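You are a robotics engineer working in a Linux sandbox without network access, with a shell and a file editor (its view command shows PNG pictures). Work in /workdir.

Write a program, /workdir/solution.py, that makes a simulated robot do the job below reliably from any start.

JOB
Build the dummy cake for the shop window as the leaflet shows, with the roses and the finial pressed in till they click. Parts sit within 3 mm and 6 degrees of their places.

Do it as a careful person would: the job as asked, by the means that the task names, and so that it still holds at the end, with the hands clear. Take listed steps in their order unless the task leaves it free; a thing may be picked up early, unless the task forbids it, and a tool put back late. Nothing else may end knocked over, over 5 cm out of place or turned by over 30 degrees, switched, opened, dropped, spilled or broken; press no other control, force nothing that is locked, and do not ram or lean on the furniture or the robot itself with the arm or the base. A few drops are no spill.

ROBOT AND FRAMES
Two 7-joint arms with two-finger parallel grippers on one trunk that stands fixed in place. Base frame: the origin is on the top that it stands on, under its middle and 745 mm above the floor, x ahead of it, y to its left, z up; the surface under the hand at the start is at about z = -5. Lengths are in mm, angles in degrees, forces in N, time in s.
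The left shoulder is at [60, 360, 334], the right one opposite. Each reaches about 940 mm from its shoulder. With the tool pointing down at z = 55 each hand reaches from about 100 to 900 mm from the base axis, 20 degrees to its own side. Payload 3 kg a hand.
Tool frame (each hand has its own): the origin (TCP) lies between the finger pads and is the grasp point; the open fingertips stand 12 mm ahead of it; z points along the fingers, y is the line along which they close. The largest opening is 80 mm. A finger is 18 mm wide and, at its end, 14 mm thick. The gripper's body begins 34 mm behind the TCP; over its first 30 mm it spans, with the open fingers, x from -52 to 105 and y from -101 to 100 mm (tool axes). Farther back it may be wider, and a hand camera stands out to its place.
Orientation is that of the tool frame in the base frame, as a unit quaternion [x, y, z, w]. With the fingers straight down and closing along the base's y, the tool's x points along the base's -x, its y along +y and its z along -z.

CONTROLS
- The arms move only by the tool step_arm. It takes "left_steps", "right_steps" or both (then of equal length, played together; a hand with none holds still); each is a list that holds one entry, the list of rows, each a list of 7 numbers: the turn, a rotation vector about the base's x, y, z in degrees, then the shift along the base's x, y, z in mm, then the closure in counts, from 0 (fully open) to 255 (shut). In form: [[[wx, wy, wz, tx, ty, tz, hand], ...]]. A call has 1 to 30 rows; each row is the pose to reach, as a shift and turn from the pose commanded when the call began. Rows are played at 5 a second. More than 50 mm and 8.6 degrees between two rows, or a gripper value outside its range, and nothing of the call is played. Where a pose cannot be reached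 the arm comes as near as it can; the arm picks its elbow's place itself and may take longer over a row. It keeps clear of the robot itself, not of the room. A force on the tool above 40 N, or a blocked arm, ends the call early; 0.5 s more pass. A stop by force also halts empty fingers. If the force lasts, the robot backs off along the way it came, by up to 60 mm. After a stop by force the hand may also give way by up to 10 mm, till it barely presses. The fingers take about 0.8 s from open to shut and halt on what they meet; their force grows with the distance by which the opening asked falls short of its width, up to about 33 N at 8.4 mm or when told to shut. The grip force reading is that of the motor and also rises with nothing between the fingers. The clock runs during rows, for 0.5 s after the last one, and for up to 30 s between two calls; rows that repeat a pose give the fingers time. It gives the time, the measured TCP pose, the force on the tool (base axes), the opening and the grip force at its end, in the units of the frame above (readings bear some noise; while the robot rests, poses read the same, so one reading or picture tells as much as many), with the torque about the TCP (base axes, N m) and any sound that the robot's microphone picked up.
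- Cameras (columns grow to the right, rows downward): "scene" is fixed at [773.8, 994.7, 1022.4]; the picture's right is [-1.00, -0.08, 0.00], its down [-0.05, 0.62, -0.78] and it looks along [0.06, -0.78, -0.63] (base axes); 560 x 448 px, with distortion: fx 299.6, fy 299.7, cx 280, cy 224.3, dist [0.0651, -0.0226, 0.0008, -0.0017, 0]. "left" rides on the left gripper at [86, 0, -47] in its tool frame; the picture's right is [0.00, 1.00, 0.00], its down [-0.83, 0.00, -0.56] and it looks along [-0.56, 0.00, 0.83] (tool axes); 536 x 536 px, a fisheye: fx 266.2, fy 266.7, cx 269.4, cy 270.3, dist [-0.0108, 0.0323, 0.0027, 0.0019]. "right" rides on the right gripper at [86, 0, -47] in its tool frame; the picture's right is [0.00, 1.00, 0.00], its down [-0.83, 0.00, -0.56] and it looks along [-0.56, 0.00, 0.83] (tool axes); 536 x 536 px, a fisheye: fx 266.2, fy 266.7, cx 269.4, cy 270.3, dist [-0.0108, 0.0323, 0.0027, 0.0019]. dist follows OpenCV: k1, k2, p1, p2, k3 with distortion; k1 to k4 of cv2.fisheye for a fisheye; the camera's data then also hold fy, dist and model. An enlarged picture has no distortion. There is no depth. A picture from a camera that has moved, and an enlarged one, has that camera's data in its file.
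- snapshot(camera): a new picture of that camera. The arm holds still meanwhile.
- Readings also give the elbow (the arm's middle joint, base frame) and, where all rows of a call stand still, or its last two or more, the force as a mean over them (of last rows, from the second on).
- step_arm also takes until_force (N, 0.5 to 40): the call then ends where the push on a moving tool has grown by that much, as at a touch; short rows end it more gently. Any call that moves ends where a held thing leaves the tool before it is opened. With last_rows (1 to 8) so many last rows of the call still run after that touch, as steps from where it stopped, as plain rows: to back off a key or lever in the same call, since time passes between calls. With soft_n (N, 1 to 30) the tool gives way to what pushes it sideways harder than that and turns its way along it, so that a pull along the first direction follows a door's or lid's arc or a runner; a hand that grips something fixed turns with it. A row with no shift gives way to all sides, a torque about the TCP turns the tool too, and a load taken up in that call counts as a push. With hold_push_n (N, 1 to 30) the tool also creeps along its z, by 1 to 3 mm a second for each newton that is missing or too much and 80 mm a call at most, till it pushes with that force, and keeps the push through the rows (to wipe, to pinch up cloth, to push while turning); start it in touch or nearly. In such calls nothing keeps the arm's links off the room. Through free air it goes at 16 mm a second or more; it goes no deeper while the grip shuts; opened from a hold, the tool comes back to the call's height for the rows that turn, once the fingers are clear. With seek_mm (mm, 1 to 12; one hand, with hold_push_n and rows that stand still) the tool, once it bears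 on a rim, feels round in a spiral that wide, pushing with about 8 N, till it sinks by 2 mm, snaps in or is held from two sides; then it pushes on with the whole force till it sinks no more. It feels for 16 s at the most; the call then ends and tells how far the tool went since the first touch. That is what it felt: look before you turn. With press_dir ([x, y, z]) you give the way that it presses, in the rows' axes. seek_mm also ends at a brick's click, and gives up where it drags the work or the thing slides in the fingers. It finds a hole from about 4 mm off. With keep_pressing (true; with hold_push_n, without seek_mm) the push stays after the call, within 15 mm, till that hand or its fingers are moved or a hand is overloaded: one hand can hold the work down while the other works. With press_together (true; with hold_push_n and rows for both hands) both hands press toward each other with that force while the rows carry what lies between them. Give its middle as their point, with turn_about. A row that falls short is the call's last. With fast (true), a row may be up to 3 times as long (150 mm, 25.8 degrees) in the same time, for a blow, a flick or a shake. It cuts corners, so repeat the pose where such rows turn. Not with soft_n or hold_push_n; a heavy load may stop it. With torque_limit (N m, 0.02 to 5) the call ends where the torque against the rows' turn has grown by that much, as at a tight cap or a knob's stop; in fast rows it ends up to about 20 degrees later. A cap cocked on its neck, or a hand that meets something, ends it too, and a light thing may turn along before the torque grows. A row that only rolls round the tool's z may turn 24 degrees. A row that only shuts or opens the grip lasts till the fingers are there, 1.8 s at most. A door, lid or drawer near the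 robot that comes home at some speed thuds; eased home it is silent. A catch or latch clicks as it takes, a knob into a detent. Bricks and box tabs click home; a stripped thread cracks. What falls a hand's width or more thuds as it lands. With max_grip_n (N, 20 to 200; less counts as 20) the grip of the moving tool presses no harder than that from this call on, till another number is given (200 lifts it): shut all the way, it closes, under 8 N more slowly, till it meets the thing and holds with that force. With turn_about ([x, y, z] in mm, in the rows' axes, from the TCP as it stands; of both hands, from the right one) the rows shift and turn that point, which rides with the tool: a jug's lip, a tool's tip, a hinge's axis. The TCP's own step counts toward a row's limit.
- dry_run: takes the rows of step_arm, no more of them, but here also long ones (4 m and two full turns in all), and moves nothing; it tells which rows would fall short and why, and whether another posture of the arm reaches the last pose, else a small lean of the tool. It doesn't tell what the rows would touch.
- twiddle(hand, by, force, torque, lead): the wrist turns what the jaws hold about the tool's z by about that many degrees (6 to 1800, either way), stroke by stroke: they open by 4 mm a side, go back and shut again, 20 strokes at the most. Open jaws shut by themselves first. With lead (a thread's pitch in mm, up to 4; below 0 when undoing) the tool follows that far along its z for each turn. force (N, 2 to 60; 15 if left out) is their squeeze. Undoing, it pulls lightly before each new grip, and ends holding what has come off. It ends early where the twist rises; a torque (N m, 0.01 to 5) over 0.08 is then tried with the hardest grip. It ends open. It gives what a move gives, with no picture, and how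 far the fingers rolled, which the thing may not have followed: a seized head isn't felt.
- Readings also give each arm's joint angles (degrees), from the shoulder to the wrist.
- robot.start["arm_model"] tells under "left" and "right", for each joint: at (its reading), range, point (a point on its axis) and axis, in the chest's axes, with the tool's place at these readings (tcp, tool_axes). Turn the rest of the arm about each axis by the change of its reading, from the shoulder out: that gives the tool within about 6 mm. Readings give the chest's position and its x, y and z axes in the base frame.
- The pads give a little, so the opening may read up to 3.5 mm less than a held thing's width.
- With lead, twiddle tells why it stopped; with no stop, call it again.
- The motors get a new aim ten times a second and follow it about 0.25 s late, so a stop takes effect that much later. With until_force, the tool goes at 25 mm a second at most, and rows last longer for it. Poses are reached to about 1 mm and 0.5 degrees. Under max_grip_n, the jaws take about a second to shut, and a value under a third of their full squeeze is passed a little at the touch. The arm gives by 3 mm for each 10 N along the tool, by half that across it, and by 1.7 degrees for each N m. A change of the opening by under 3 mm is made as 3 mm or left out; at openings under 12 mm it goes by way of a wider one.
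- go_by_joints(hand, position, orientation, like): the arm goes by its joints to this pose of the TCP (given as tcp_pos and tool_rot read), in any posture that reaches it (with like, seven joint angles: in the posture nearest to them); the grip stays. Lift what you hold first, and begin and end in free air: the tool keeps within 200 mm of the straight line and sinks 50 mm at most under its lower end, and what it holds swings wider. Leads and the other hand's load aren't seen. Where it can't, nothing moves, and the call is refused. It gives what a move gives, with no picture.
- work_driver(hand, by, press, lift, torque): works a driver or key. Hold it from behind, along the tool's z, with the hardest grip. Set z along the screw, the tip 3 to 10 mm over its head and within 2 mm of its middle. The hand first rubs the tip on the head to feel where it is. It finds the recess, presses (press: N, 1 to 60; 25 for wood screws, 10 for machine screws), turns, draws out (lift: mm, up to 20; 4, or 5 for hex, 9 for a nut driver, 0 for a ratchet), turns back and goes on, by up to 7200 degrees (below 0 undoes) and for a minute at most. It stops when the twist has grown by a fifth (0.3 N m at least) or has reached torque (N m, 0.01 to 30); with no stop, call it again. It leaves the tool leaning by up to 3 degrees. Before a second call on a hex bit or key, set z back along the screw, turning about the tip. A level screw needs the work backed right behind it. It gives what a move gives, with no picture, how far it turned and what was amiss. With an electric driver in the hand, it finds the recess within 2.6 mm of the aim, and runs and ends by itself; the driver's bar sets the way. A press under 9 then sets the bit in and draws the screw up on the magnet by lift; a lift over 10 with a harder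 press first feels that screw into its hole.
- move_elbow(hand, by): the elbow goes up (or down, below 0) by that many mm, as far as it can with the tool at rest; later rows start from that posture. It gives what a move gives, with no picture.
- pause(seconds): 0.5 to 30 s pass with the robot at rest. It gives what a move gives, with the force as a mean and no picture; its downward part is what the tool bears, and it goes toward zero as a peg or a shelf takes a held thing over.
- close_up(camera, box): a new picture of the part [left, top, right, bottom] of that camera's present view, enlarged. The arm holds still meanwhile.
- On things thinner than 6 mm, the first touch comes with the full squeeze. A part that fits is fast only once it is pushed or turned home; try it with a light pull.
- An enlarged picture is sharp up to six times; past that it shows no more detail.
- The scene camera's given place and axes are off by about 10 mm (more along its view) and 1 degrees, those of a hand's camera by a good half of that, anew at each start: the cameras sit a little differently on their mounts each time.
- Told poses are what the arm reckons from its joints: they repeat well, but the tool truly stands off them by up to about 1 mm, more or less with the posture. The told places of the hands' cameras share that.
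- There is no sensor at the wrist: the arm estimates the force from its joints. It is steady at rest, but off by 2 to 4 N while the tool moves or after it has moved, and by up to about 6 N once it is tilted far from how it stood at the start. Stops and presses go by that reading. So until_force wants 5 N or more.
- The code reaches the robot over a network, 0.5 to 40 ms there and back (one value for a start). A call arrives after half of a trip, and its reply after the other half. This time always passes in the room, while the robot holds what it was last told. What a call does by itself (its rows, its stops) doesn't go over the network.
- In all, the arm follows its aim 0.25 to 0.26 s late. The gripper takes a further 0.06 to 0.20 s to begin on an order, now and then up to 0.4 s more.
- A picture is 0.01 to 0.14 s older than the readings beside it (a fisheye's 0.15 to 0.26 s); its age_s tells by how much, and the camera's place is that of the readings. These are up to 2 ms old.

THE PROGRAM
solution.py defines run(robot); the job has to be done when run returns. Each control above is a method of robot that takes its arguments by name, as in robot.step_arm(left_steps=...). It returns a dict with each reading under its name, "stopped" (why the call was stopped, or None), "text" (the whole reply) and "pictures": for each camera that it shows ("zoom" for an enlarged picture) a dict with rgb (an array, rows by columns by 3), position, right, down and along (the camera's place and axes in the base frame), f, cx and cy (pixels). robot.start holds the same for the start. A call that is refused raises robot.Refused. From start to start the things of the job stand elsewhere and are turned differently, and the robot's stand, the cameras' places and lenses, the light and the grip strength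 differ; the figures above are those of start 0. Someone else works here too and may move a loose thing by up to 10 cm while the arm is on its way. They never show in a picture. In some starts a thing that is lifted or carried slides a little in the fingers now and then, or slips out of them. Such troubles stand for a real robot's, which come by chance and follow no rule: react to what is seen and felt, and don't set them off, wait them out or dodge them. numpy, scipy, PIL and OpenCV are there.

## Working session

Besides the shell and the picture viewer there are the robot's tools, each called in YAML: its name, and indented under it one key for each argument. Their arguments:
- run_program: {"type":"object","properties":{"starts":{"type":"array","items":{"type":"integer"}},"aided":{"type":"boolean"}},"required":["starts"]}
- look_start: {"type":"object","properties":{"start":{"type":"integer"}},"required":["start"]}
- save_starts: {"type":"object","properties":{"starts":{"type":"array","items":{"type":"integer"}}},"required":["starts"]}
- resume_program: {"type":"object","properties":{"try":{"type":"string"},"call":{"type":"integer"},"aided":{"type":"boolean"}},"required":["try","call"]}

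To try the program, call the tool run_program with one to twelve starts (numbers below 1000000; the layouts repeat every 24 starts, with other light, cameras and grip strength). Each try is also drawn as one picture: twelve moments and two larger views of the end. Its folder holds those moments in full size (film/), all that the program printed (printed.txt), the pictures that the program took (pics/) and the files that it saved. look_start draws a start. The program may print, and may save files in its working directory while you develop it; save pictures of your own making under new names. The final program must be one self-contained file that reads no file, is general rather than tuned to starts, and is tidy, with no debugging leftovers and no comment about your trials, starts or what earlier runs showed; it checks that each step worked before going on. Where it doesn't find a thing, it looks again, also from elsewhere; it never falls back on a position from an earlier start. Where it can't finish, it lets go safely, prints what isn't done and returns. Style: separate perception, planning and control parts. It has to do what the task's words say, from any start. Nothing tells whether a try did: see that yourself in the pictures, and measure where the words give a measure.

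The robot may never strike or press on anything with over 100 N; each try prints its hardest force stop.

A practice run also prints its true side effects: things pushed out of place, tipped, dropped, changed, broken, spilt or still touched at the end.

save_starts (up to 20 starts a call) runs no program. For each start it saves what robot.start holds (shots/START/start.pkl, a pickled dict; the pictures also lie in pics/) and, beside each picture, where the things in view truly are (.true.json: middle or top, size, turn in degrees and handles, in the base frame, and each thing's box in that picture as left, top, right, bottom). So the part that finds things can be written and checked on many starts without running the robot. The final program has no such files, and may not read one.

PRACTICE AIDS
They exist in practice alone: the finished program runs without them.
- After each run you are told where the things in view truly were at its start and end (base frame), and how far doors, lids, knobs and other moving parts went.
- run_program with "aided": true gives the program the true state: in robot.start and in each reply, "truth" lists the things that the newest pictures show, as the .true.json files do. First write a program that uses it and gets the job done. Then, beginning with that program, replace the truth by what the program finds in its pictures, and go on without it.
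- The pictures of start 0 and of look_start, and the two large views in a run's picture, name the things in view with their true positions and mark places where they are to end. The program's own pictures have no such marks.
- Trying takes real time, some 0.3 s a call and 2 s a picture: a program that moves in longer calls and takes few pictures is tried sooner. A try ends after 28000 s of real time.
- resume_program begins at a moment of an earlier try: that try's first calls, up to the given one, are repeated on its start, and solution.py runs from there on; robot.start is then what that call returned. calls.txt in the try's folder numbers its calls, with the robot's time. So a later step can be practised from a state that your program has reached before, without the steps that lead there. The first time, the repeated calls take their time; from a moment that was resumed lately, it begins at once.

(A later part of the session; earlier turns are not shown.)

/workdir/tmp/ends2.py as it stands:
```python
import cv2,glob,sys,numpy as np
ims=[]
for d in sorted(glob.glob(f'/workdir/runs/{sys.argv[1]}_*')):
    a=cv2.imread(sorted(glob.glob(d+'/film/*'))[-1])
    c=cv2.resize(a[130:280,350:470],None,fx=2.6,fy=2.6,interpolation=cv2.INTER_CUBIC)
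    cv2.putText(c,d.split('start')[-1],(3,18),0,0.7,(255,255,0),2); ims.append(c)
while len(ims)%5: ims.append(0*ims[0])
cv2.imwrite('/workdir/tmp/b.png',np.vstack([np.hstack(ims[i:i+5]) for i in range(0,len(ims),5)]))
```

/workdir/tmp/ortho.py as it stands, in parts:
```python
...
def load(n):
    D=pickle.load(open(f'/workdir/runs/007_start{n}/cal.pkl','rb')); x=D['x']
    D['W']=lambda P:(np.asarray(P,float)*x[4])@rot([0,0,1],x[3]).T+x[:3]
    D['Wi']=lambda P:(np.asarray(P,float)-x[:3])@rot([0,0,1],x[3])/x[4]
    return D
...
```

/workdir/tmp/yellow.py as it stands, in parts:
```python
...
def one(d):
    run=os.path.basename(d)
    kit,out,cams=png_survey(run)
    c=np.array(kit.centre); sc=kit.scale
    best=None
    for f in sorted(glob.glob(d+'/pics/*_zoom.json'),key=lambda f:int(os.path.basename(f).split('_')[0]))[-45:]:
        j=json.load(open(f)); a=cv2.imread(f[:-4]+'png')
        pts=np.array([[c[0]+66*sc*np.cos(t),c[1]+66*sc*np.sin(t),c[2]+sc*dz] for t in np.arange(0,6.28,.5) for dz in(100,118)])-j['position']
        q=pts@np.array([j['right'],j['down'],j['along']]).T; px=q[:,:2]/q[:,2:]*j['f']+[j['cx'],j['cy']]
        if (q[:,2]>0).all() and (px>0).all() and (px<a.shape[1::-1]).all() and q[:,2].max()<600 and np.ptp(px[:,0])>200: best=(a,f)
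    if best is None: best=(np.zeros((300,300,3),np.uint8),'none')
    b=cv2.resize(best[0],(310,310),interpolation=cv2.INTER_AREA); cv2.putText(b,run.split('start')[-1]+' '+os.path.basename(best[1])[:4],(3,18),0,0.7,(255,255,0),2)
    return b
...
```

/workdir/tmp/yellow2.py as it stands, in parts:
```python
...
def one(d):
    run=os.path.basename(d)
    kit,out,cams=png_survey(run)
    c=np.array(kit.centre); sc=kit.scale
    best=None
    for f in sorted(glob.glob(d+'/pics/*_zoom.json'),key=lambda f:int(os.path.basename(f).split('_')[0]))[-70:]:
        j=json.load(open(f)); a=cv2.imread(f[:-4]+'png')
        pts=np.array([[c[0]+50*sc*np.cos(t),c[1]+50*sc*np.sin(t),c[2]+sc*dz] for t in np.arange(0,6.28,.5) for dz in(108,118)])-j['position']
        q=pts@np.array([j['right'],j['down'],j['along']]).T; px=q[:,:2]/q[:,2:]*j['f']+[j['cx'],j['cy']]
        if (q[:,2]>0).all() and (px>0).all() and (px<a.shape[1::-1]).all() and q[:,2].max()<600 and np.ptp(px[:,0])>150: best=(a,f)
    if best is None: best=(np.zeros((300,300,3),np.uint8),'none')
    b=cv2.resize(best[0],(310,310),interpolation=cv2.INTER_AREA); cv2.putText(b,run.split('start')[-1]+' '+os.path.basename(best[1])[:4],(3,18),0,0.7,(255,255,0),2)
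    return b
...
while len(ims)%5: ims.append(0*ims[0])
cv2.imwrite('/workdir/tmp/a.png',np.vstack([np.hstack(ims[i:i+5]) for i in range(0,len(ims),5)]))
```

run_program:
  starts: [69,70,74,76,79,81,82,83,84,86,89,99]

```text
start 69: the program ran to its end; ended at 1429 s after 738 calls; force stops 0; side effects: none; picture: runs/026_start69/film.png
truly, at the start (base frame, mm): middle cake tier middle [477.0, -399.0, 49.0], turned 0.0 degrees; top cake tier middle [696.0, -406.0, 40.0], turned 56.0 degrees; cake pillar middle [696.0, 262.0, 7.0], turned -22.0 degrees; cake pillar middle [533.0, 370.0, 31.0], turned -16.0 degrees; cake pillar middle [645.0, 334.0, 19.0], turned -25.0 degrees; cake pillar middle [592.0, 354.0, 31.0], turned -21.0 degrees; cake pillar middle [349.0, 129.0, 12.0], turned -31.0 degrees; cake pillar middle [415.0, 367.0, 31.0], turned 98.0 degrees; pink sugar rose middle [388.0, 96.0, 22.0], turned 179.0 degrees; pink sugar rose middle [507.0, 256.0, 30.0], turned 1.0 degrees; pink sugar rose middle [689.0, -53.0, 8.0], turned -152.0 degrees; pink sugar rose middle [629.0, 273.0, 22.0], turned 151.0 degrees; pink sugar rose middle [509.0, 108.0, 30.0], turned 1.0 degrees; pink sugar rose middle [371.0, 288.0, 11.0], turned 150.0 degrees; yellow sugar rose middle [667.0, 388.0, 8.0], turned 77.0 degrees; yellow sugar rose middle [625.0, 141.0, 22.0], turned -154.0 degrees
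truly, at the end (base frame, mm): middle cake tier middle [513.0, -58.0, 169.0], turned -149.0 degrees; top cake tier middle [513.0, -59.0, 262.0], turned -149.0 degrees; cake pillar middle [481.0, -59.0, 202.0], turned 165.0 degrees; cake pillar middle [538.0, -12.0, 104.0], turned 104.0 degrees; cake pillar middle [528.0, -30.0, 202.0], turned -92.0 degrees; cake pillar middle [459.0, -59.0, 104.0], turned 3.0 degrees; cake pillar middle [530.0, -86.0, 202.0], turned -16.0 degrees; cake pillar middle [540.0, -103.0, 104.0], turned 139.0 degrees; pink sugar rose middle [514.0, -145.0, 88.0], turned 17.0 degrees; pink sugar rose middle [587.0, -13.0, 88.0], turned -160.0 degrees; pink sugar rose middle [436.0, -16.0, 88.0], turned -146.0 degrees; pink sugar rose middle [589.0, -100.0, 88.0], turned 34.0 degrees; pink sugar rose middle [511.0, 29.0, 88.0], turned -123.0 degrees; pink sugar rose middle [438.0, -103.0, 88.0], turned -35.0 degrees; yellow sugar rose middle [566.0, -57.0, 185.0], turned 45.0 degrees; yellow sugar rose middle [488.0, -104.0, 185.0], turned 66.0 degrees
The cake is built.

start 70: the program ran to its end; ended at 1380 s after 739 calls; force stops 0; side effects: none; picture: runs/026_start70/film.png
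truly, at the start (base frame, mm): middle cake tier middle [570.0, -309.0, 49.0], turned 78.0 degrees; top cake tier middle [738.0, -486.0, 40.0], turned -74.0 degrees; cake pillar middle [518.0, 276.0, 47.0], turned -37.0 degrees; cake pillar middle [625.0, 341.0, 12.0], turned 147.0 degrees; cake pillar middle [462.0, 221.0, 32.0], turned -158.0 degrees; cake pillar middle [663.0, 344.0, 32.0], turned -133.0 degrees; cake pillar middle [774.0, 106.0, 32.0], turned 73.0 degrees; cake pillar middle [724.0, 203.0, 21.0], turned -178.0 degrees; pink sugar rose middle [499.0, 332.0, 10.0], turned -153.0 degrees; pink sugar rose middle [571.0, 350.0, 9.0], turned 30.0 degrees; pink sugar rose middle [759.0, 63.0, 22.0], turned -71.0 degrees; pink sugar rose middle [752.0, 158.0, 22.0], turned 130.0 degrees; pink sugar rose middle [484.0, 88.0, 22.0], turned -170.0 degrees; pink sugar rose middle [790.0, 225.0, 15.0], turned 140.0 degrees; yellow sugar rose middle [772.0, 312.0, 14.0], turned -47.0 degrees; yellow sugar rose middle [675.0, 365.0, 14.0], turned 145.0 degrees
truly, at the end (base frame, mm): middle cake tier middle [617.0, -76.0, 168.0], turned -26.0 degrees; top cake tier middle [616.0, -77.0, 259.0], turned -26.0 degrees; cake pillar middle [640.0, -29.0, 104.0], turned 15.0 degrees; cake pillar middle [631.0, -48.0, 200.0], turned 84.0 degrees; cake pillar middle [646.0, -120.0, 104.0], turned -140.0 degrees; cake pillar middle [565.0, -80.0, 104.0], turned -110.0 degrees; cake pillar middle [585.0, -78.0, 200.0], turned -153.0 degrees; cake pillar middle [635.0, -103.0, 200.0], turned 15.0 degrees; pink sugar rose middle [611.0, 9.0, 88.0], turned 58.0 degrees; pink sugar rose middle [688.0, -29.0, 88.0], turned 64.0 degrees; pink sugar rose middle [540.0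, -39.0, 88.0], turned 67.0 degrees; pink sugar rose middle [622.0, -163.0, 88.0], turned -165.0 degrees; pink sugar rose middle [694.0, -115.0, 88.0], turned 87.0 degrees; pink sugar rose middle [545.0, -125.0, 88.0], turned 154.0 degrees; yellow sugar rose middle [595.0, -123.0, 184.0], turned -53.0 degrees; yellow sugar rose middle [669.0, -72.0, 184.0], turned -115.0 degrees
The cake is built.

start 74: the program ran to its end; ended at 1619 s after 847 calls; force stops 0; side effects: none; picture: runs/026_start74/film.png
truly, at the start (base frame, mm): middle cake tier middle [490.0, -162.0, 42.0], turned 117.0 degrees; top cake tier middle [658.0, -313.0, 37.0], turned -144.0 degrees; cake pillar middle [663.0, 109.0, 24.0], turned 88.0 degrees; cake pillar middle [592.0, 315.0, 14.0], turned -178.0 degrees; cake pillar middle [355.0, 473.0, 24.0], turned 61.0 degrees; cake pillar middle [552.0, 491.0, 24.0], turned -156.0 degrees; cake pillar middle [331.0, 349.0, 24.0], turned -31.0 degrees; cake pillar middle [458.0, 427.0, 40.0], turned 97.0 degrees; pink sugar rose middle [713.0, 43.0, 2.0], turned 174.0 degrees; pink sugar rose middle [464.0, 378.0, 23.0], turned 7.0 degrees; pink sugar rose middle [480.0, 484.0, 2.0], turned 44.0 degrees; pink sugar rose middle [281.0, 416.0, 2.0], turned 84.0 degrees; pink sugar rose middle [664.0, 2.0, 15.0], turned 135.0 degrees; pink sugar rose middle [660.0, 388.0, 2.0], turned 57.0 degrees; yellow sugar rose middle [605.0, 244.0, 15.0], turned 61.0 degrees; yellow sugar rose middle [638.0, 160.0, 15.0], turned -173.0 degrees
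truly, at the end (base frame, mm): middle cake tier middle [501.0, 65.0, 163.0], turned 97.0 degrees; top cake tier middle [501.0, 64.0, 256.0], turned -144.0 degrees; cake pillar middle [470.0, 61.0, 196.0], turned -171.0 degrees; cake pillar middle [521.0, 38.0, 196.0], turned -114.0 degrees; cake pillar middle [534.0, 23.0, 98.0], turned 68.0 degrees; cake pillar middle [523.0, 114.0, 98.0], turned -87.0 degrees; cake pillar middle [514.0, 94.0, 196.0], turned 41.0 degrees; cake pillar middle [449.0, 59.0, 98.0], turned 175.0 degrees; pink sugar rose middle [421.0, 100.0, 81.0], turned -20.0 degrees; pink sugar rose middle [572.0, 118.0, 81.0], turned 11.0 degrees; pink sugar rose middle [512.0, -22.0, 81.0], turned -24.0 degrees; pink sugar rose middle [582.0, 31.0, 81.0], turned -177.0 degrees; pink sugar rose middle [432.0, 13.0, 81.0], turned -20.0 degrees; pink sugar rose middle [491.0, 152.0, 81.0], turned -95.0 degrees; yellow sugar rose middle [470.0, 107.0, 179.0], turned 104.0 degrees; yellow sugar rose middle [554.0, 71.0, 179.0], turned 78.0 degrees
Trying again: what was taken for a pink rose may be something else.
Trying again: the finial does not go in.
The cake is built.

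start 76: the program ran to its end; ended at 1661 s after 811 calls; force stops 0; side effects: none; picture: runs/026_start76/film.png
truly, at the start (base frame, mm): middle cake tier middle [468.0, -312.0, 49.0], turned 104.0 degrees; top cake tier middle [651.0, -430.0, 44.0], turned 40.0 degrees; cake pillar middle [715.0, 70.0, 31.0], turned 96.0 degrees; cake pillar middle [433.0, 200.0, 20.0], turned 5.0 degrees; cake pillar middle [720.0, 285.0, 20.0], turned 3.0 degrees; cake pillar middle [732.0, 222.0, 31.0], turned 60.0 degrees; cake pillar middle [653.0, 336.0, 10.0], turned -23.0 degrees; cake pillar middle [403.0, 75.0, 6.0], turned 174.0 degrees; pink sugar rose middle [681.0, -47.0, 22.0], turned 110.0 degrees; pink sugar rose middle [511.0, 339.0, 7.0], turned -99.0 degrees; pink sugar rose middle [676.0, 333.0, 13.0], turned 119.0 degrees; pink sugar rose middle [707.0, 108.0, 21.0], turned -176.0 degrees; pink sugar rose middle [687.0, 217.0, 22.0], turned -134.0 degrees; pink sugar rose middle [558.0, 333.0, 13.0], turned 155.0 degrees; yellow sugar rose middle [429.0, 157.0, 21.0], turned 63.0 degrees; yellow sugar rose middle [761.0, 149.0, 13.0], turned -180.0 degrees
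truly, at the end (base frame, mm): middle cake tier middle [530.0, -88.0, 173.0], turned -156.0 degrees; top cake tier middle [529.0, -89.0, 268.0], turned -155.0 degrees; cake pillar middle [562.0, -42.0, 106.0], turned 132.0 degrees; cake pillar middle [544.0, -119.0, 207.0], turned -58.0 degrees; cake pillar middle [552.0, -137.0, 106.0], turned -48.0 degrees; cake pillar middle [475.0, -82.0, 106.0], turned 64.0 degrees; cake pillar middle [497.0, -85.0, 207.0], turned 107.0 degrees; cake pillar middle [550.0, -61.0, 207.0], turned -173.0 degrees; pink sugar rose middle [538.0, 2.0, 89.0], turned 67.0 degrees; pink sugar rose middle [603.0, -139.0, 89.0], turned 79.0 degrees; pink sugar rose middle [448.0, -124.0, 89.0], turned -36.0 degrees; pink sugar rose middle [611.0, -50.0, 89.0], turned 25.0 degrees; pink sugar rose middle [456.0, -35.0, 89.0], turned 33.0 degrees; pink sugar rose middle [521.0, -176.0, 89.0], turned -23.0 degrees; yellow sugar rose middle [499.0, -132.0, 190.0], turned 83.0 degrees; yellow sugar rose middle [584.0, -93.0, 190.0], turned 54.0 degrees
Trying again: the fingers missed a middle tier.
The cake is built.

start 79: the program ran to its end; ended at 1654 s after 831 calls; force stops 0; side effects: none; picture: runs/026_start79/film.png
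truly, at the start (base frame, mm): middle cake tier middle [560.0, -329.0, 43.0], turned 110.0 degrees; top cake tier middle [676.0, -500.0, 37.0], turned 124.0 degrees; cake pillar middle [397.0, 257.0, 0.0], turned -174.0 degrees; cake pillar middle [591.0, 327.0, 25.0], turned 91.0 degrees; cake pillar middle [458.0, 127.0, 25.0], turned -142.0 degrees; cake pillar middle [466.0, 328.0, 25.0], turned -164.0 degrees; cake pillar middle [476.0, 171.0, 13.0], turned 5.0 degrees; cake pillar middle [453.0, 211.0, 8.0], turned -26.0 degrees; pink sugar rose middle [787.0, 163.0, 1.0], turned -65.0 degrees; pink sugar rose middle [720.0, 275.0, 15.0], turned -40.0 degrees; pink sugar rose middle [717.0, 129.0, 15.0], turned -152.0 degrees; pink sugar rose middle [723.0, 217.0, 15.0], turned -135.0 degrees; pink sugar rose middle [537.0, 340.0, 1.0], turned 71.0 degrees; pink sugar rose middle [596.0, 175.0, 23.0], turned 0.0 degrees; yellow sugar rose middle [474.0, 75.0, 15.0], turned -155.0 degrees; yellow sugar rose middle [740.0, 59.0, 15.0], turned -97.0 degrees
truly, at the end (base frame, mm): middle cake tier middle [599.0, -99.0, 167.0], turned -149.0 degrees; top cake tier middle [598.0, -99.0, 263.0], turned 91.0 degrees; cake pillar middle [565.0, -99.0, 201.0], turned 34.0 degrees; cake pillar middle [625.0, -51.0, 100.0], turned 119.0 degrees; cake pillar middle [626.0, -145.0, 100.0], turned 65.0 degrees; cake pillar middle [543.0, -99.0, 100.0], turned -142.0 degrees; cake pillar middle [615.0, -128.0, 201.0], turned -176.0 degrees; cake pillar middle [615.0, -70.0, 201.0], turned -79.0 degrees; pink sugar rose middle [597.0, -8.0, 83.0], turned -106.0 degrees; pink sugar rose middle [520.0, -144.0, 83.0], turned 146.0 degrees; pink sugar rose middle [676.0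, -143.0, 83.0], turned 76.0 degrees; pink sugar rose middle [599.0, -188.0, 83.0], turned 158.0 degrees; pink sugar rose middle [520.0, -54.0, 83.0], turned -115.0 degrees; pink sugar rose middle [676.0, -52.0, 83.0], turned -104.0 degrees; yellow sugar rose middle [571.0, -53.0, 184.0], turned 106.0 degrees; yellow sugar rose middle [653.0, -99.0, 184.0], turned 66.0 degrees
Trying again: what was taken for a pink rose may be something else.
Trying again: the pink rose has slid in the fingers.
The cake is built.

start 81: the program ran to its end; ended at 1601 s after 830 calls; force stops 0; side effects: none; picture: runs/026_start81/film.png
truly, at the start (base frame, mm): middle cake tier middle [398.0, -350.0, 44.0], turned 79.0 degrees; top cake tier middle [629.0, -417.0, 39.0], turned -164.0 degrees; cake pillar middle [644.0, 183.0, 15.0], turned -13.0 degrees; cake pillar middle [260.0, 266.0, 2.0], turned 178.0 degrees; cake pillar middle [635.0, 79.0, 15.0], turned -39.0 degrees; cake pillar middle [511.0, 371.0, 6.0], turned -174.0 degrees; cake pillar middle [350.0, 161.0, 2.0], turned -175.0 degrees; cake pillar middle [720.0, 295.0, 2.0], turned 173.0 degrees; pink sugar rose middle [603.0, 360.0, 8.0], turned 15.0 degrees; pink sugar rose middle [403.0, 309.0, 17.0], turned 23.0 degrees; pink sugar rose middle [396.0, 206.0, 17.0], turned -24.0 degrees; pink sugar rose middle [600.0, 257.0, 25.0], turned -3.0 degrees; pink sugar rose middle [712.0, 253.0, 3.0], turned -101.0 degrees; pink sugar rose middle [390.0, 360.0, 3.0], turned 151.0 degrees; yellow sugar rose middle [658.0, 252.0, 17.0], turned -26.0 degrees; yellow sugar rose middle [640.0, 370.0, 3.0], turned 159.0 degrees
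truly, at the end (base frame, mm): middle cake tier middle [503.0, -62.0, 168.0], turned -152.0 degrees; top cake tier middle [504.0, -62.0, 263.0], turned -32.0 degrees; cake pillar middle [521.0, -34.0, 202.0], turned 27.0 degrees; cake pillar middle [519.0, -92.0, 202.0], turned 113.0 degrees; cake pillar middle [528.0, -110.0, 101.0], turned -104.0 degrees; cake pillar middle [448.0, -59.0, 101.0], turned -47.0 degrees; cake pillar middle [470.0, -62.0, 202.0], turned 147.0 degrees; cake pillar middle [532.0, -15.0, 101.0], turned 106.0 degrees; pink sugar rose middle [498.0, -151.0, 84.0], turned 38.0 degrees; pink sugar rose middle [423.0, -103.0, 84.0], turned -31.0 degrees; pink sugar rose middle [578.0, -110.0, 84.0], turned 89.0 degrees; pink sugar rose middle [582.0, -20.0, 84.0], turned 128.0 degrees; pink sugar rose middle [427.0, -13.0, 84.0], turned -65.0 degrees; pink sugar rose middle [507.0, 28.0, 84.0], turned 69.0 degrees; yellow sugar rose middle [478.0, -15.0, 185.0], turned 107.0 degrees; yellow sugar rose middle [557.0, -64.0, 185.0], turned 66.0 degrees
The cake is built.

start 82: the program ran to its end; ended at 1447 s after 737 calls; force stops 0; side effects: none; picture: runs/026_start82/film.png
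truly, at the start (base frame, mm): middle cake tier middle [470.0, -368.0, 45.0], turned 90.0 degrees; top cake tier middle [640.0, -364.0, 40.0], turned -76.0 degrees; cake pillar middle [688.0, 79.0, 17.0], turned -5.0 degrees; cake pillar middle [413.0, 254.0, 9.0], turned 80.0 degrees; cake pillar middle [769.0, 184.0, 3.0], turned -136.0 degrees; cake pillar middle [650.0, 333.0, 27.0], turned -28.0 degrees; cake pillar middle [580.0, 373.0, 3.0], turned -2.0 degrees; cake pillar middle [433.0, 178.0, 17.0], turned 175.0 degrees; pink sugar rose middle [723.0, 109.0, 5.0], turned 38.0 degrees; pink sugar rose middle [564.0, 245.0, 26.0], turned -5.0 degrees; pink sugar rose middle [713.0, 251.0, 18.0], turned 178.0 degrees; pink sugar rose middle [520.0, 346.0, 10.0], turned 172.0 degrees; pink sugar rose middle [678.0, -68.0, 16.0], turned -120.0 degrees; pink sugar rose middle [727.0, 348.0, 3.0], turned 127.0 degrees; yellow sugar rose middle [740.0, 10.0, 5.0], turned -111.0 degrees; yellow sugar rose middle [681.0, 152.0, 18.0], turned -126.0 degrees
truly, at the end (base frame, mm): middle cake tier middle [536.0, -71.0, 167.0], turned -156.0 degrees; top cake tier middle [536.0, -72.0, 260.0], turned 84.0 degrees; cake pillar middle [555.0, -45.0, 200.0], turned 28.0 degrees; cake pillar middle [566.0, -27.0, 101.0], turned -45.0 degrees; cake pillar middle [503.0, -68.0, 200.0], turned -104.0 degrees; cake pillar middle [482.0, -66.0, 101.0], turned -19.0 degrees; cake pillar middle [558.0, -120.0, 101.0], turned 115.0 degrees; cake pillar middle [550.0, -101.0, 200.0], turned -124.0 degrees; pink sugar rose middle [527.0, -159.0, 85.0], turned -136.0 degrees; pink sugar rose middle [615.0, -34.0, 85.0], turned -129.0 degrees; pink sugar rose middle [463.0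, -20.0, 85.0], turned 31.0 degrees; pink sugar rose middle [607.0, -122.0, 85.0], turned -77.0 degrees; pink sugar rose middle [543.0, 17.0, 85.0], turned 53.0 degrees; pink sugar rose middle [455.0, -108.0, 85.0], turned -92.0 degrees; yellow sugar rose middle [589.0, -76.0, 183.0], turned -110.0 degrees; yellow sugar rose middle [505.0, -114.0, 183.0], turned 153.0 degrees
The cake is built.

start 83: the program ran to its end; ended at 1358 s after 699 calls; force stops 0; side effects: none; picture: runs/026_start83/film.png
truly, at the start (base frame, mm): middle cake tier middle [446.0, -319.0, 45.0], turned 94.0 degrees; top cake tier middle [690.0, -306.0, 36.0], turned -122.0 degrees; cake pillar middle [336.0, 271.0, 4.0], turned -21.0 degrees; cake pillar middle [432.0, 189.0, 42.0], turned 91.0 degrees; cake pillar middle [675.0, 143.0, 12.0], turned -59.0 degrees; cake pillar middle [699.0, 166.0, 4.0], turned 100.0 degrees; cake pillar middle [369.0, 307.0, 28.0], turned -105.0 degrees; cake pillar middle [633.0, 323.0, 17.0], turned -174.0 degrees; pink sugar rose middle [553.0, 411.0, 6.0], turned 2.0 degrees; pink sugar rose middle [377.0, 391.0, 6.0], turned -179.0 degrees; pink sugar rose middle [373.0, 200.0, 8.0], turned -172.0 degrees; pink sugar rose middle [694.0, 56.0, 4.0], turned 33.0 degrees; pink sugar rose middle [665.0, 4.0, 18.0], turned 115.0 degrees; pink sugar rose middle [713.0, 246.0, 4.0], turned -173.0 degrees; yellow sugar rose middle [622.0, 281.0, 19.0], turned -111.0 degrees; yellow sugar rose middle [620.0, 437.0, 4.0], turned -116.0 degrees
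truly, at the end (base frame, mm): middle cake tier middle [510.0, -20.0, 162.0], turned -149.0 degrees; top cake tier middle [511.0, -20.0, 252.0], turned -149.0 degrees; cake pillar middle [479.0, -21.0, 194.0], turned 97.0 degrees; cake pillar middle [536.0, 26.0, 99.0], turned 146.0 degrees; cake pillar middle [538.0, -64.0, 99.0], turned 119.0 degrees; cake pillar middle [526.0, 7.0, 194.0], turned 5.0 degrees; cake pillar middle [459.0, -21.0, 99.0], turned -70.0 degrees; cake pillar middle [527.0, -47.0, 194.0], turned -94.0 degrees; pink sugar rose middle [436.0, 22.0, 83.0], turned 95.0 degrees; pink sugar rose middle [512.0, -104.0, 83.0], turned 46.0 degrees; pink sugar rose middle [585.0, -60.0, 83.0], turned 84.0 degrees; pink sugar rose middle [583.0, 25.0, 83.0], turned 45.0 degrees; pink sugar rose middle [438.0, -63.0, 83.0], turned 175.0 degrees; pink sugar rose middle [509.0, 66.0, 83.0], turned -126.0 degrees; yellow sugar rose middle [486.0, -65.0, 178.0], turned -22.0 degrees; yellow sugar rose middle [562.0, -19.0, 178.0], turned -164.0 degrees
The cake is built.

start 84: the program ran to its end; ended at 1702 s after 806 calls; force stops 0; side effects: none; picture: runs/026_start84/film.png
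truly, at the start (base frame, mm): middle cake tier middle [478.0, -252.0, 46.0], turned -84.0 degrees; top cake tier middle [685.0, -241.0, 41.0], turned -152.0 degrees; cake pillar middle [708.0, -25.0, 28.0], turned 75.0 degrees; cake pillar middle [466.0, 253.0, 43.0], turned 91.0 degrees; cake pillar middle [724.0, 323.0, 4.0], turned 171.0 degrees; cake pillar middle [684.0, 255.0, 18.0], turned -20.0 degrees; cake pillar middle [345.0, 235.0, 4.0], turned -116.0 degrees; cake pillar middle [405.0, 225.0, 28.0], turned 21.0 degrees; pink sugar rose middle [428.0, 490.0, 6.0], turned -65.0 degrees; pink sugar rose middle [662.0, 392.0, 19.0], turned 155.0 degrees; pink sugar rose middle [717.0, 22.0, 6.0], turned -34.0 degrees; pink sugar rose middle [573.0, 443.0, 9.0], turned 112.0 degrees; pink sugar rose middle [667.0, 181.0, 19.0], turned -78.0 degrees; pink sugar rose middle [423.0, 264.0, 19.0], turned 170.0 degrees; yellow sugar rose middle [710.0, 196.0, 4.0], turned 89.0 degrees; yellow sugar rose middle [425.0, 385.0, 19.0], turned 142.0 degrees
truly, at the end (base frame, mm): middle cake tier middle [546.0, 39.0, 166.0], turned -30.0 degrees; top cake tier middle [545.0, 39.0, 258.0], turned -29.0 degrees; cake pillar middle [571.0, 86.0, 101.0], turned 166.0 degrees; cake pillar middle [492.0, 39.0, 101.0], turned 105.0 degrees; cake pillar middle [514.0, 38.0, 198.0], turned 177.0 degrees; cake pillar middle [572.0, -6.0, 101.0], turned -63.0 degrees; cake pillar middle [562.0, 11.0, 198.0], turned 162.0 degrees; cake pillar middle [561.0, 67.0, 198.0], turned -155.0 degrees; pink sugar rose middle [469.0, 82.0, 85.0], turned -66.0 degrees; pink sugar rose middle [620.0, -3.0, 85.0], turned 15.0 degrees; pink sugar rose middle [545.0, -47.0, 85.0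], turned -62.0 degrees; pink sugar rose middle [544.0, 126.0, 85.0], turned 77.0 degrees; pink sugar rose middle [619.0, 84.0, 85.0], turned 43.0 degrees; pink sugar rose middle [470.0, -5.0, 85.0], turned -112.0 degrees; yellow sugar rose middle [519.0, 84.0, 182.0], turned 89.0 degrees; yellow sugar rose middle [520.0, -7.0, 182.0], turned -131.0 degrees
The cake is built.

start 86: the program ran to its end; ended at 1346 s after 708 calls; force stops 0; side effects: none; picture: runs/026_start86/film.png
truly, at the start (base frame, mm): middle cake tier middle [505.0, -336.0, 50.0], turned 104.0 degrees; top cake tier middle [576.0, -503.0, 45.0], turned 173.0 degrees; cake pillar middle [465.0, 168.0, 33.0], turned -60.0 degrees; cake pillar middle [714.0, 85.0, 22.0], turned 160.0 degrees; cake pillar middle [508.0, 309.0, 33.0], turned 164.0 degrees; cake pillar middle [577.0, 302.0, 33.0], turned -100.0 degrees; cake pillar middle [791.0, 156.0, 8.0], turned -37.0 degrees; cake pillar middle [765.0, 121.0, 17.0], turned 94.0 degrees; pink sugar rose middle [476.0, 107.0, 24.0], turned 165.0 degrees; pink sugar rose middle [724.0, -7.0, 21.0], turned 126.0 degrees; pink sugar rose middle [735.0, 261.0, 23.0], turned -150.0 degrees; pink sugar rose middle [477.0, 244.0, 23.0], turned 72.0 degrees; pink sugar rose middle [723.0, -63.0, 23.0], turned -122.0 degrees; pink sugar rose middle [807.0, 217.0, 8.0], turned -20.0 degrees; yellow sugar rose middle [750.0, -333.0, 10.0], turned 118.0 degrees; yellow sugar rose middle [680.0, 141.0, 31.0], turned -6.0 degrees
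truly, at the end (base frame, mm): middle cake tier middle [568.0, -117.0, 172.0], turned -37.0 degrees; top cake tier middle [568.0, -118.0, 266.0], turned -37.0 degrees; cake pillar middle [590.0, -166.0, 107.0], turned -29.0 degrees; cake pillar middle [582.0, -147.0, 205.0], turned 4.0 degrees; cake pillar middle [515.0, -110.0, 107.0], turned 152.0 degrees; cake pillar middle [601.0, -73.0, 107.0], turned -59.0 degrees; cake pillar middle [536.0, -113.0, 205.0], turned -153.0 degrees; cake pillar middle [587.0, -91.0, 205.0], turned -5.0 degrees; pink sugar rose middle [639.0, -169.0, 90.0], turned -95.0 degrees; pink sugar rose middle [649.0, -81.0, 90.0], turned -33.0 degrees; pink sugar rose middle [558.0, -204.0, 90.0], turned 94.0 degrees; pink sugar rose middle [498.0, -64.0, 90.0], turned 76.0 degrees; pink sugar rose middle [487.0, -151.0, 90.0], turned -131.0 degrees; pink sugar rose middle [579.0, -28.0, 90.0], turned 24.0 degrees; yellow sugar rose middle [537.0, -160.0, 189.0], turned 66.0 degrees; yellow sugar rose middle [621.0, -123.0, 189.0], turned 84.0 degrees
The cake is built.

start 89: the program ran to its end; ended at 1780 s after 906 calls; force stops 0; side effects: none; picture: runs/026_start89/film.png
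truly, at the start (base frame, mm): middle cake tier middle [545.0, -387.0, 48.0], turned 107.0 degrees; top cake tier middle [729.0, -473.0, 43.0], turned 89.0 degrees; cake pillar middle [785.0, -103.0, 7.0], turned -103.0 degrees; cake pillar middle [471.0, 239.0, 20.0], turned -172.0 degrees; cake pillar middle [583.0, 343.0, 12.0], turned -122.0 degrees; cake pillar middle [518.0, 335.0, 31.0], turned 144.0 degrees; cake pillar middle [474.0, 81.0, 20.0], turned 11.0 degrees; cake pillar middle [762.0, 122.0, 31.0], turned 138.0 degrees; pink sugar rose middle [448.0, 126.0, 13.0], turned -16.0 degrees; pink sugar rose middle [764.0, 170.0, 8.0], turned -65.0 degrees; pink sugar rose middle [739.0, 323.0, 11.0], turned 106.0 degrees; pink sugar rose middle [714.0, 128.0, 22.0], turned 24.0 degrees; pink sugar rose middle [797.0, -52.0, 8.0], turned -140.0 degrees; pink sugar rose middle [728.0, 76.0, 21.0], turned -92.0 degrees; yellow sugar rose middle [669.0, 83.0, 29.0], turned -1.0 degrees; yellow sugar rose middle [736.0, 221.0, 21.0], turned -85.0 degrees
truly, at the end (base frame, mm): middle cake tier middle [585.0, -82.0, 169.0], turned -31.0 degrees; top cake tier middle [584.0, -82.0, 262.0], turned -31.0 degrees; cake pillar middle [602.0, -53.0, 202.0], turned 175.0 degrees; cake pillar middle [552.0, -81.0, 202.0], turned 66.0 degrees; cake pillar middle [610.0, -128.0, 104.0], turned -156.0 degrees; cake pillar middle [531.0, -80.0, 104.0], turned 153.0 degrees; cake pillar middle [600.0, -110.0, 202.0], turned -168.0 degrees; cake pillar middle [612.0, -37.0, 104.0], turned 134.0 degrees; pink sugar rose middle [582.0, -169.0, 88.0], turned -45.0 degrees; pink sugar rose middle [659.0, -127.0, 88.0], turned 152.0 degrees; pink sugar rose middle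 [586.0, 6.0, 88.0], turned -1.0 degrees; pink sugar rose middle [507.0, -124.0, 88.0], turned 83.0 degrees; pink sugar rose middle [509.0, -36.0, 88.0], turned -67.0 degrees; pink sugar rose middle [661.0, -40.0, 88.0], turned 75.0 degrees; yellow sugar rose middle [558.0, -127.0, 186.0], turned -128.0 degrees; yellow sugar rose middle [559.0, -36.0, 186.0], turned 75.0 degrees
Trying again: the arm fell short.
Trying again: the arm fell short.
The cake is built.

start 99: the program ran to its end; ended at 1343 s after 717 calls; force stops 0; side effects: none; picture: runs/026_start99/film.png
truly, at the start (base frame, mm): middle cake tier middle [542.0, -353.0, 46.0], turned -154.0 degrees; top cake tier middle [733.0, -443.0, 37.0], turned 23.0 degrees; cake pillar middle [392.0, 118.0, 5.0], turned -89.0 degrees; cake pillar middle [500.0, 107.0, 44.0], turned 89.0 degrees; cake pillar middle [501.0, 156.0, 44.0], turned 88.0 degrees; cake pillar middle [747.0, -2.0, 11.0], turned -96.0 degrees; cake pillar middle [699.0, 84.0, 18.0], turned -175.0 degrees; cake pillar middle [577.0, 292.0, 29.0], turned 111.0 degrees; pink sugar rose middle [440.0, 325.0, 7.0], turned -3.0 degrees; pink sugar rose middle [423.0, 225.0, 11.0], turned -162.0 degrees; pink sugar rose middle [688.0, 28.0, 18.0], turned -110.0 degrees; pink sugar rose middle [702.0, 269.0, 20.0], turned -50.0 degrees; pink sugar rose middle [411.0, -6.0, 5.0], turned -108.0 degrees; pink sugar rose middle [647.0, 302.0, 6.0], turned -19.0 degrees; yellow sugar rose middle [800.0, 133.0, 4.0], turned 17.0 degrees; yellow sugar rose middle [724.0, 138.0, 18.0], turned -134.0 degrees
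truly, at the end (base frame, mm): middle cake tier middle [568.0, -108.0, 165.0], turned -32.0 degrees; top cake tier middle [567.0, -108.0, 256.0], turned -152.0 degrees; cake pillar middle [585.0, -81.0, 197.0], turned 135.0 degrees; cake pillar middle [593.0, -154.0, 101.0], turned 38.0 degrees; cake pillar middle [595.0, -63.0, 101.0], turned 158.0 degrees; cake pillar middle [536.0, -107.0, 197.0], turned -55.0 degrees; cake pillar middle [583.0, -136.0, 197.0], turned 45.0 degrees; cake pillar middle [515.0, -105.0, 101.0], turned 112.0 degrees; pink sugar rose middle [495.0, -62.0, 85.0], turned 3.0 degrees; pink sugar rose middle [641.0, -153.0, 85.0], turned -23.0 degrees; pink sugar rose middle [492.0, -148.0, 85.0], turned 131.0 degrees; pink sugar rose middle [644.0, -67.0, 85.0], turned 70.0 degrees; pink sugar rose middle [565.0, -193.0, 85.0], turned 2.0 degrees; pink sugar rose middle [571.0, -21.0, 85.0], turned 106.0 degrees; yellow sugar rose middle [540.0, -152.0, 181.0], turned 175.0 degrees; yellow sugar rose middle [544.0, -62.0, 181.0], turned 74.0 degrees
Trying again: the middle tier does not go in.
The cake is built.
```

```bash
cd /workdir; cat > tmp/end026.py <<'E'
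import numpy as np
E={69:[(513,-58,169),(513,-59,262),(481,-59,202),(538,-12,104),(528,-30,202),(459,-59,104),(530,-86,202),(540,-103,104),(514,-145,88),(587,-13,88),(436,-16,88),(589,-100,88),(511,29,88),(438,-103,88),(566,-57,185),(488,-104,185)],
70:[(617,-76,168),(616,-77,259),(640,-29,104),(631,-48,200),(646,-120,104),(565,-80,104),(585,-78,200),(635,-103,200),(611,9,88),(688,-29,88),(540,-39,88),(622,-163,88),(694,-115,88),(545,-125,88),(595,-123,184),(669,-72,184)],
74:[(501,65,163),(501,64,256),(470,61,196),(521,38,196),(534,23,98),(523,114,98),(514,94,196),(449,59,98),(421,100,81),(572,118,81),(512,-22,81),(582,31,81),(432,13,81),(491,152,81),(470,107,179),(554,71,179)],
76:[(530,-88,173),(529,-89,268),(562,-42,106),(544,-119,207),(552,-137,106),(475,-82,106),(497,-85,207),(550,-61,207),(538,2,89),(603,-139,89),(448,-124,89),(611,-50,89),(456,-35,89),(521,-176,89),(499,-132,190),(584,-93,190)],
79:[(599,-99,167),(598,-99,263),(565,-99,201),(625,-51,100),(626,-145,100),(543,-99,100),(615,-128,201),(615,-70,201),(597,-8,83),(520,-144,83),(676,-143,83),(599,-188,83),(520,-54,83),(676,-52,83),(571,-53,184),(653,-99,184)],
81:[(503,-62,168),(504,-62,263),(521,-34,202),(519,-92,202),(528,-110,101),(448,-59,101),(470,-62,202),(532,-15,101),(498,-151,84),(423,-103,84),(578,-110,84),(582,-20,84),(427,-13,84),(507,28,84),(478,-15,185),(557,-64,185)],
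82:[(536,-71,167),(536,-72,260),(555,-45,200),(566,-27,101),(503,-68,200),(482,-66,101),(558,-120,101),(550,-101,200),(527,-159,85),(615,-34,85),(463,-20,85),(607,-122,85),(543,17,85),(455,-108,85),(589,-76,183),(505,-114,183)],
83:[(510,-20,162),(511,-20,252),(479,-21,194),(536,26,99),(538,-64,99),(526,7,194),(459,-21,99),(527,-47,194),(436,22,83),(512,-104,83),(585,-60,83),(583,25,83),(438,-63,83),(509,66,83),(486,-65,178),(562,-19,178)],
84:[(546,39,166),(545,39,258),(571,86,101),(492,39,101),(514,38,198),(572,-6,101),(562,11,198),(561,67,198),(469,82,85),(620,-3,85),(545,-47,85),(544,126,85),(619,84,85),(470,-5,85),(519,84,182),(520,-7,182)],
86:[(568,-117,172),(568,-118,266),(590,-166,107),(582,-147,205),(515,-110,107),(601,-73,107),(536,-113,205),(587,-91,205),(639,-169,90),(649,-81,90),(558,-204,90),(498,-64,90),(487,-151,90),(579,-28,90),(537,-160,189),(621,-123,189)],
89:[(585,-82,169),(584,-82,262),(602,-53,202),(552,-81,202),(610,-128,104),(531,-80,104),(600,-110,202),(612,-37,104),(582,-169,88),(659,-127,88),(586,6,88),(507,-124,88),(509,-36,88),(661,-40,88),(558,-127,186),(559,-36,186)],
99:[(568,-108,165),(567,-108,256),(585,-81,197),(593,-154,101),(595,-63,101),(536,-107,197),(583,-136,197),(515,-105,101),(495,-62,85),(641,-153,85),(492,-148,85),(644,-67,85),(565,-193,85),(571,-21,85),(540,-152,181),(544,-62,181)]}
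for s,P in E.items():
    P=np.array(P,float); c=P[8:14].mean(0); z=(P[:,0]-c[0])+1j*(P[:,1]-c[1]); sc=abs(z[8:14]).mean()/90
    yaw=np.angle(-((z[8:14]/abs(z[8:14]))**6).mean())/6; z*=np.exp(-1j*yaw); h=(P[:,2]-c[2])
    R=lambda r,a:sc*r*np.exp(1j*np.radians(a)); errs=[]
    for i in range(16):
        pat,hz=(([0],84.3) if i==0 else ([0],179.6) if i==1 else (R(54.8,[180,60,-60]),17) if i<8 and h[i]<60 else (R(33.15,[180,60,-60]),118.1) if i<8 else (R(90,np.arange(30,360,60)),0) if i<14 else (R(54.15,[0,120,-120]),101.2))
        errs.append(np.hypot(abs(z[i]-np.array(pat)).min(),h[i]-sc*hz))
    print(s,'scale %.3f'%sc,'yaw %.1f'%np.degrees(yaw),'mid %.1f top %.1f pillars %.1f pink %.1f yellow %.1f'%(errs[0],errs[1],max(errs[2:8]),max(errs[8:14]),max(errs[14:])))
E
python3 tmp/end026.py; sed -i 's/%5/%6/; s/i+5/i+6/; s/len(ims),5/len(ims),6/' tmp/ends2.py tmp/yellow.py; sed -i 's/fx=2.6,fy=2.6/fx=2.2,fy=2.2/' tmp/ends2.py; python3 tmp/ends2.py 026
sed -e 's/66\*sc/59*sc/g' -e 's/\[-45:\]/[-70:]/' -e 's/>200/>150/' -e 's/in(100,118)/in(102,118)/' -e 's/(310,310)/(262,262)/' tmp/yellow.py > tmp/yellow2.py && python3 tmp/yellow2.py 026; cmp solution.py tmp/final_025.py && echo same
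```

```text
69 scale 0.968 yaw 1.1 mid 0.8 top 1.1 pillars 1.1 pink 0.2 yellow 1.5
70 scale 0.956 yaw 3.8 mid 1.2 top 1.0 pillars 1.4 pink 0.5 yellow 1.9
74 scale 0.973 yaw 6.9 mid 0.7 top 1.5 pillars 1.5 pink 0.4 yellow 0.8
76 scale 0.996 yaw -5.4 mid 1.1 top 2.1 pillars 2.1 pink 0.5 yellow 1.3
79 scale 1.001 yaw 0.5 mid 1.4 top 0.8 pillars 1.3 pink 0.6 yellow 1.7
81 scale 0.996 yaw -2.7 mid 0.7 top 1.6 pillars 2.1 pink 0.4 yellow 1.5
82 scale 0.981 yaw -5.2 mid 1.2 top 1.8 pillars 1.7 pink 0.1 yellow 1.7
83 scale 0.944 yaw 1.1 mid 1.3 top 1.2 pillars 1.5 pink 0.2 yellow 1.3
84 scale 0.963 yaw 0.6 mid 1.6 top 0.7 pillars 2.0 pink 0.4 yellow 1.6
86 scale 0.981 yaw -6.7 mid 1.1 top 1.9 pillars 1.5 pink 0.7 yellow 1.3
89 scale 0.974 yaw -1.3 mid 1.5 top 1.0 pillars 1.9 pink 0.4 yellow 1.5
99 scale 0.956 yaw -2.0 mid 0.9 top 1.4 pillars 1.2 pink 0.4 yellow 1.2
same
```

View /workdir/tmp/b.png

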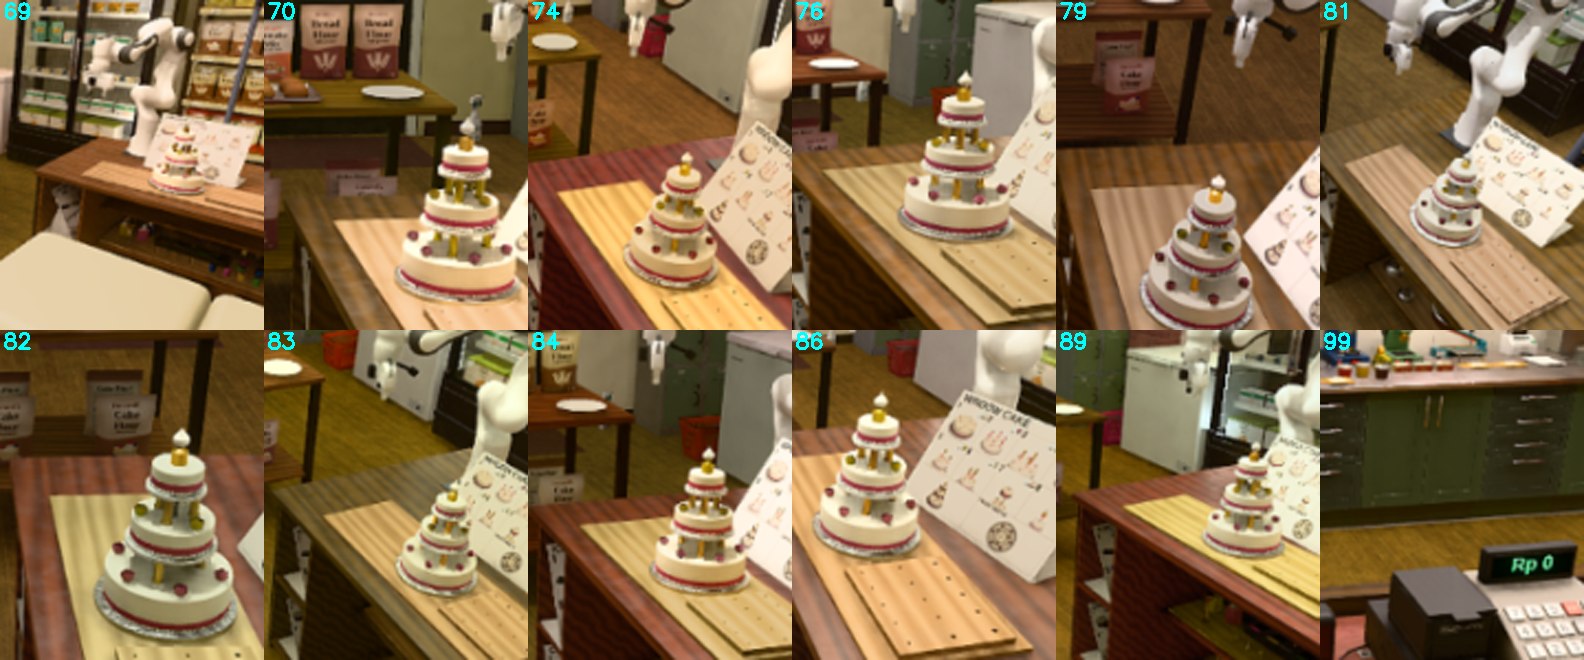

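View /workdir/tmp/a.png

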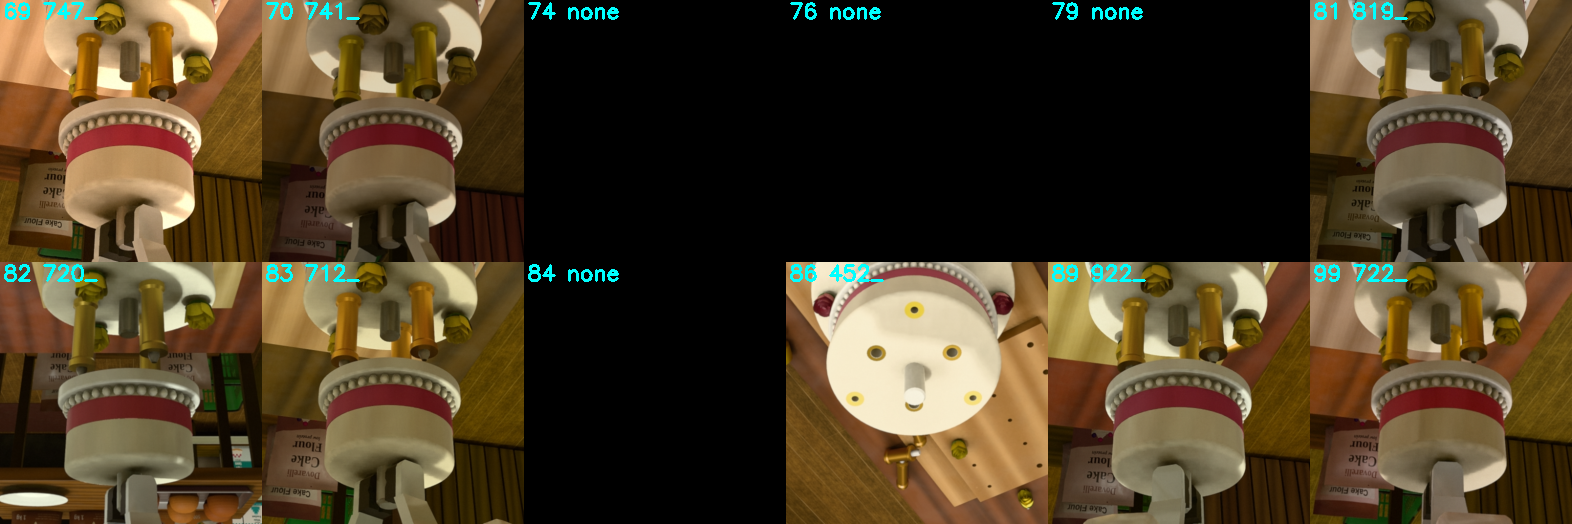

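```bash
cd /workdir && cat > tmp/rest026.py <<'E'
import io,contextlib,glob,json,os,cv2
with contextlib.redirect_stdout(io.StringIO()): exec(open('/workdir/tmp/end026.py').read())
def crops(s,p,r,n,far=520):
    out=[]
    for f in sorted(glob.glob(f'/workdir/runs/026_start{s}/pics/*_zoom.json'),key=lambda f:-int(os.path.basename(f).split('_')[0])):
        j=json.load(open(f)); q=(p-j['position'])@np.array([j['right'],j['down'],j['along']]).T
        if not 0<q[2]<far: continue
        px=q[:2]/q[2]*j['f']+[j['cx'],j['cy']]; rr=r/q[2]*j['f']
        if (px<rr*.5).any() or (px>2*np.array([j['cx'],j['cy']])-rr*.5).any(): continue
        a=cv2.imread(f[:-4]+'png'); b=cv2.resize(cv2.getRectSubPix(a,(int(2*rr),int(2*rr)),tuple(map(float,px))),(130,130),interpolation=cv2.INTER_AREA)
        if j['down'][2]>0: b=np.ascontiguousarray(b[::-1,::-1])
        cv2.putText(b,f"{s}:{os.path.basename(f).split('_')[0]}",(2,12),0,0.45,(255,255,0),1); out.append(b)
        if len(out)==n: break
    return out+[np.zeros((130,130,3),np.uint8)]*(n-len(out))
cols=[]
for s,P in E.items():
    P=np.array(P,float); third=3*P[0]-P[14]-P[15]; third[2]=P[14,2]
    y=crops(s,third,24,9)
    cols.append(np.vstack(crops(s,P[1]+[0,0,32],42,1)+[y[i] for i in(0,2,4,6,8)]))
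cv2.imwrite('/workdir/tmp/a.png',np.hstack(cols))
E
python3 tmp/rest026.py
```

```text
(no output)
```

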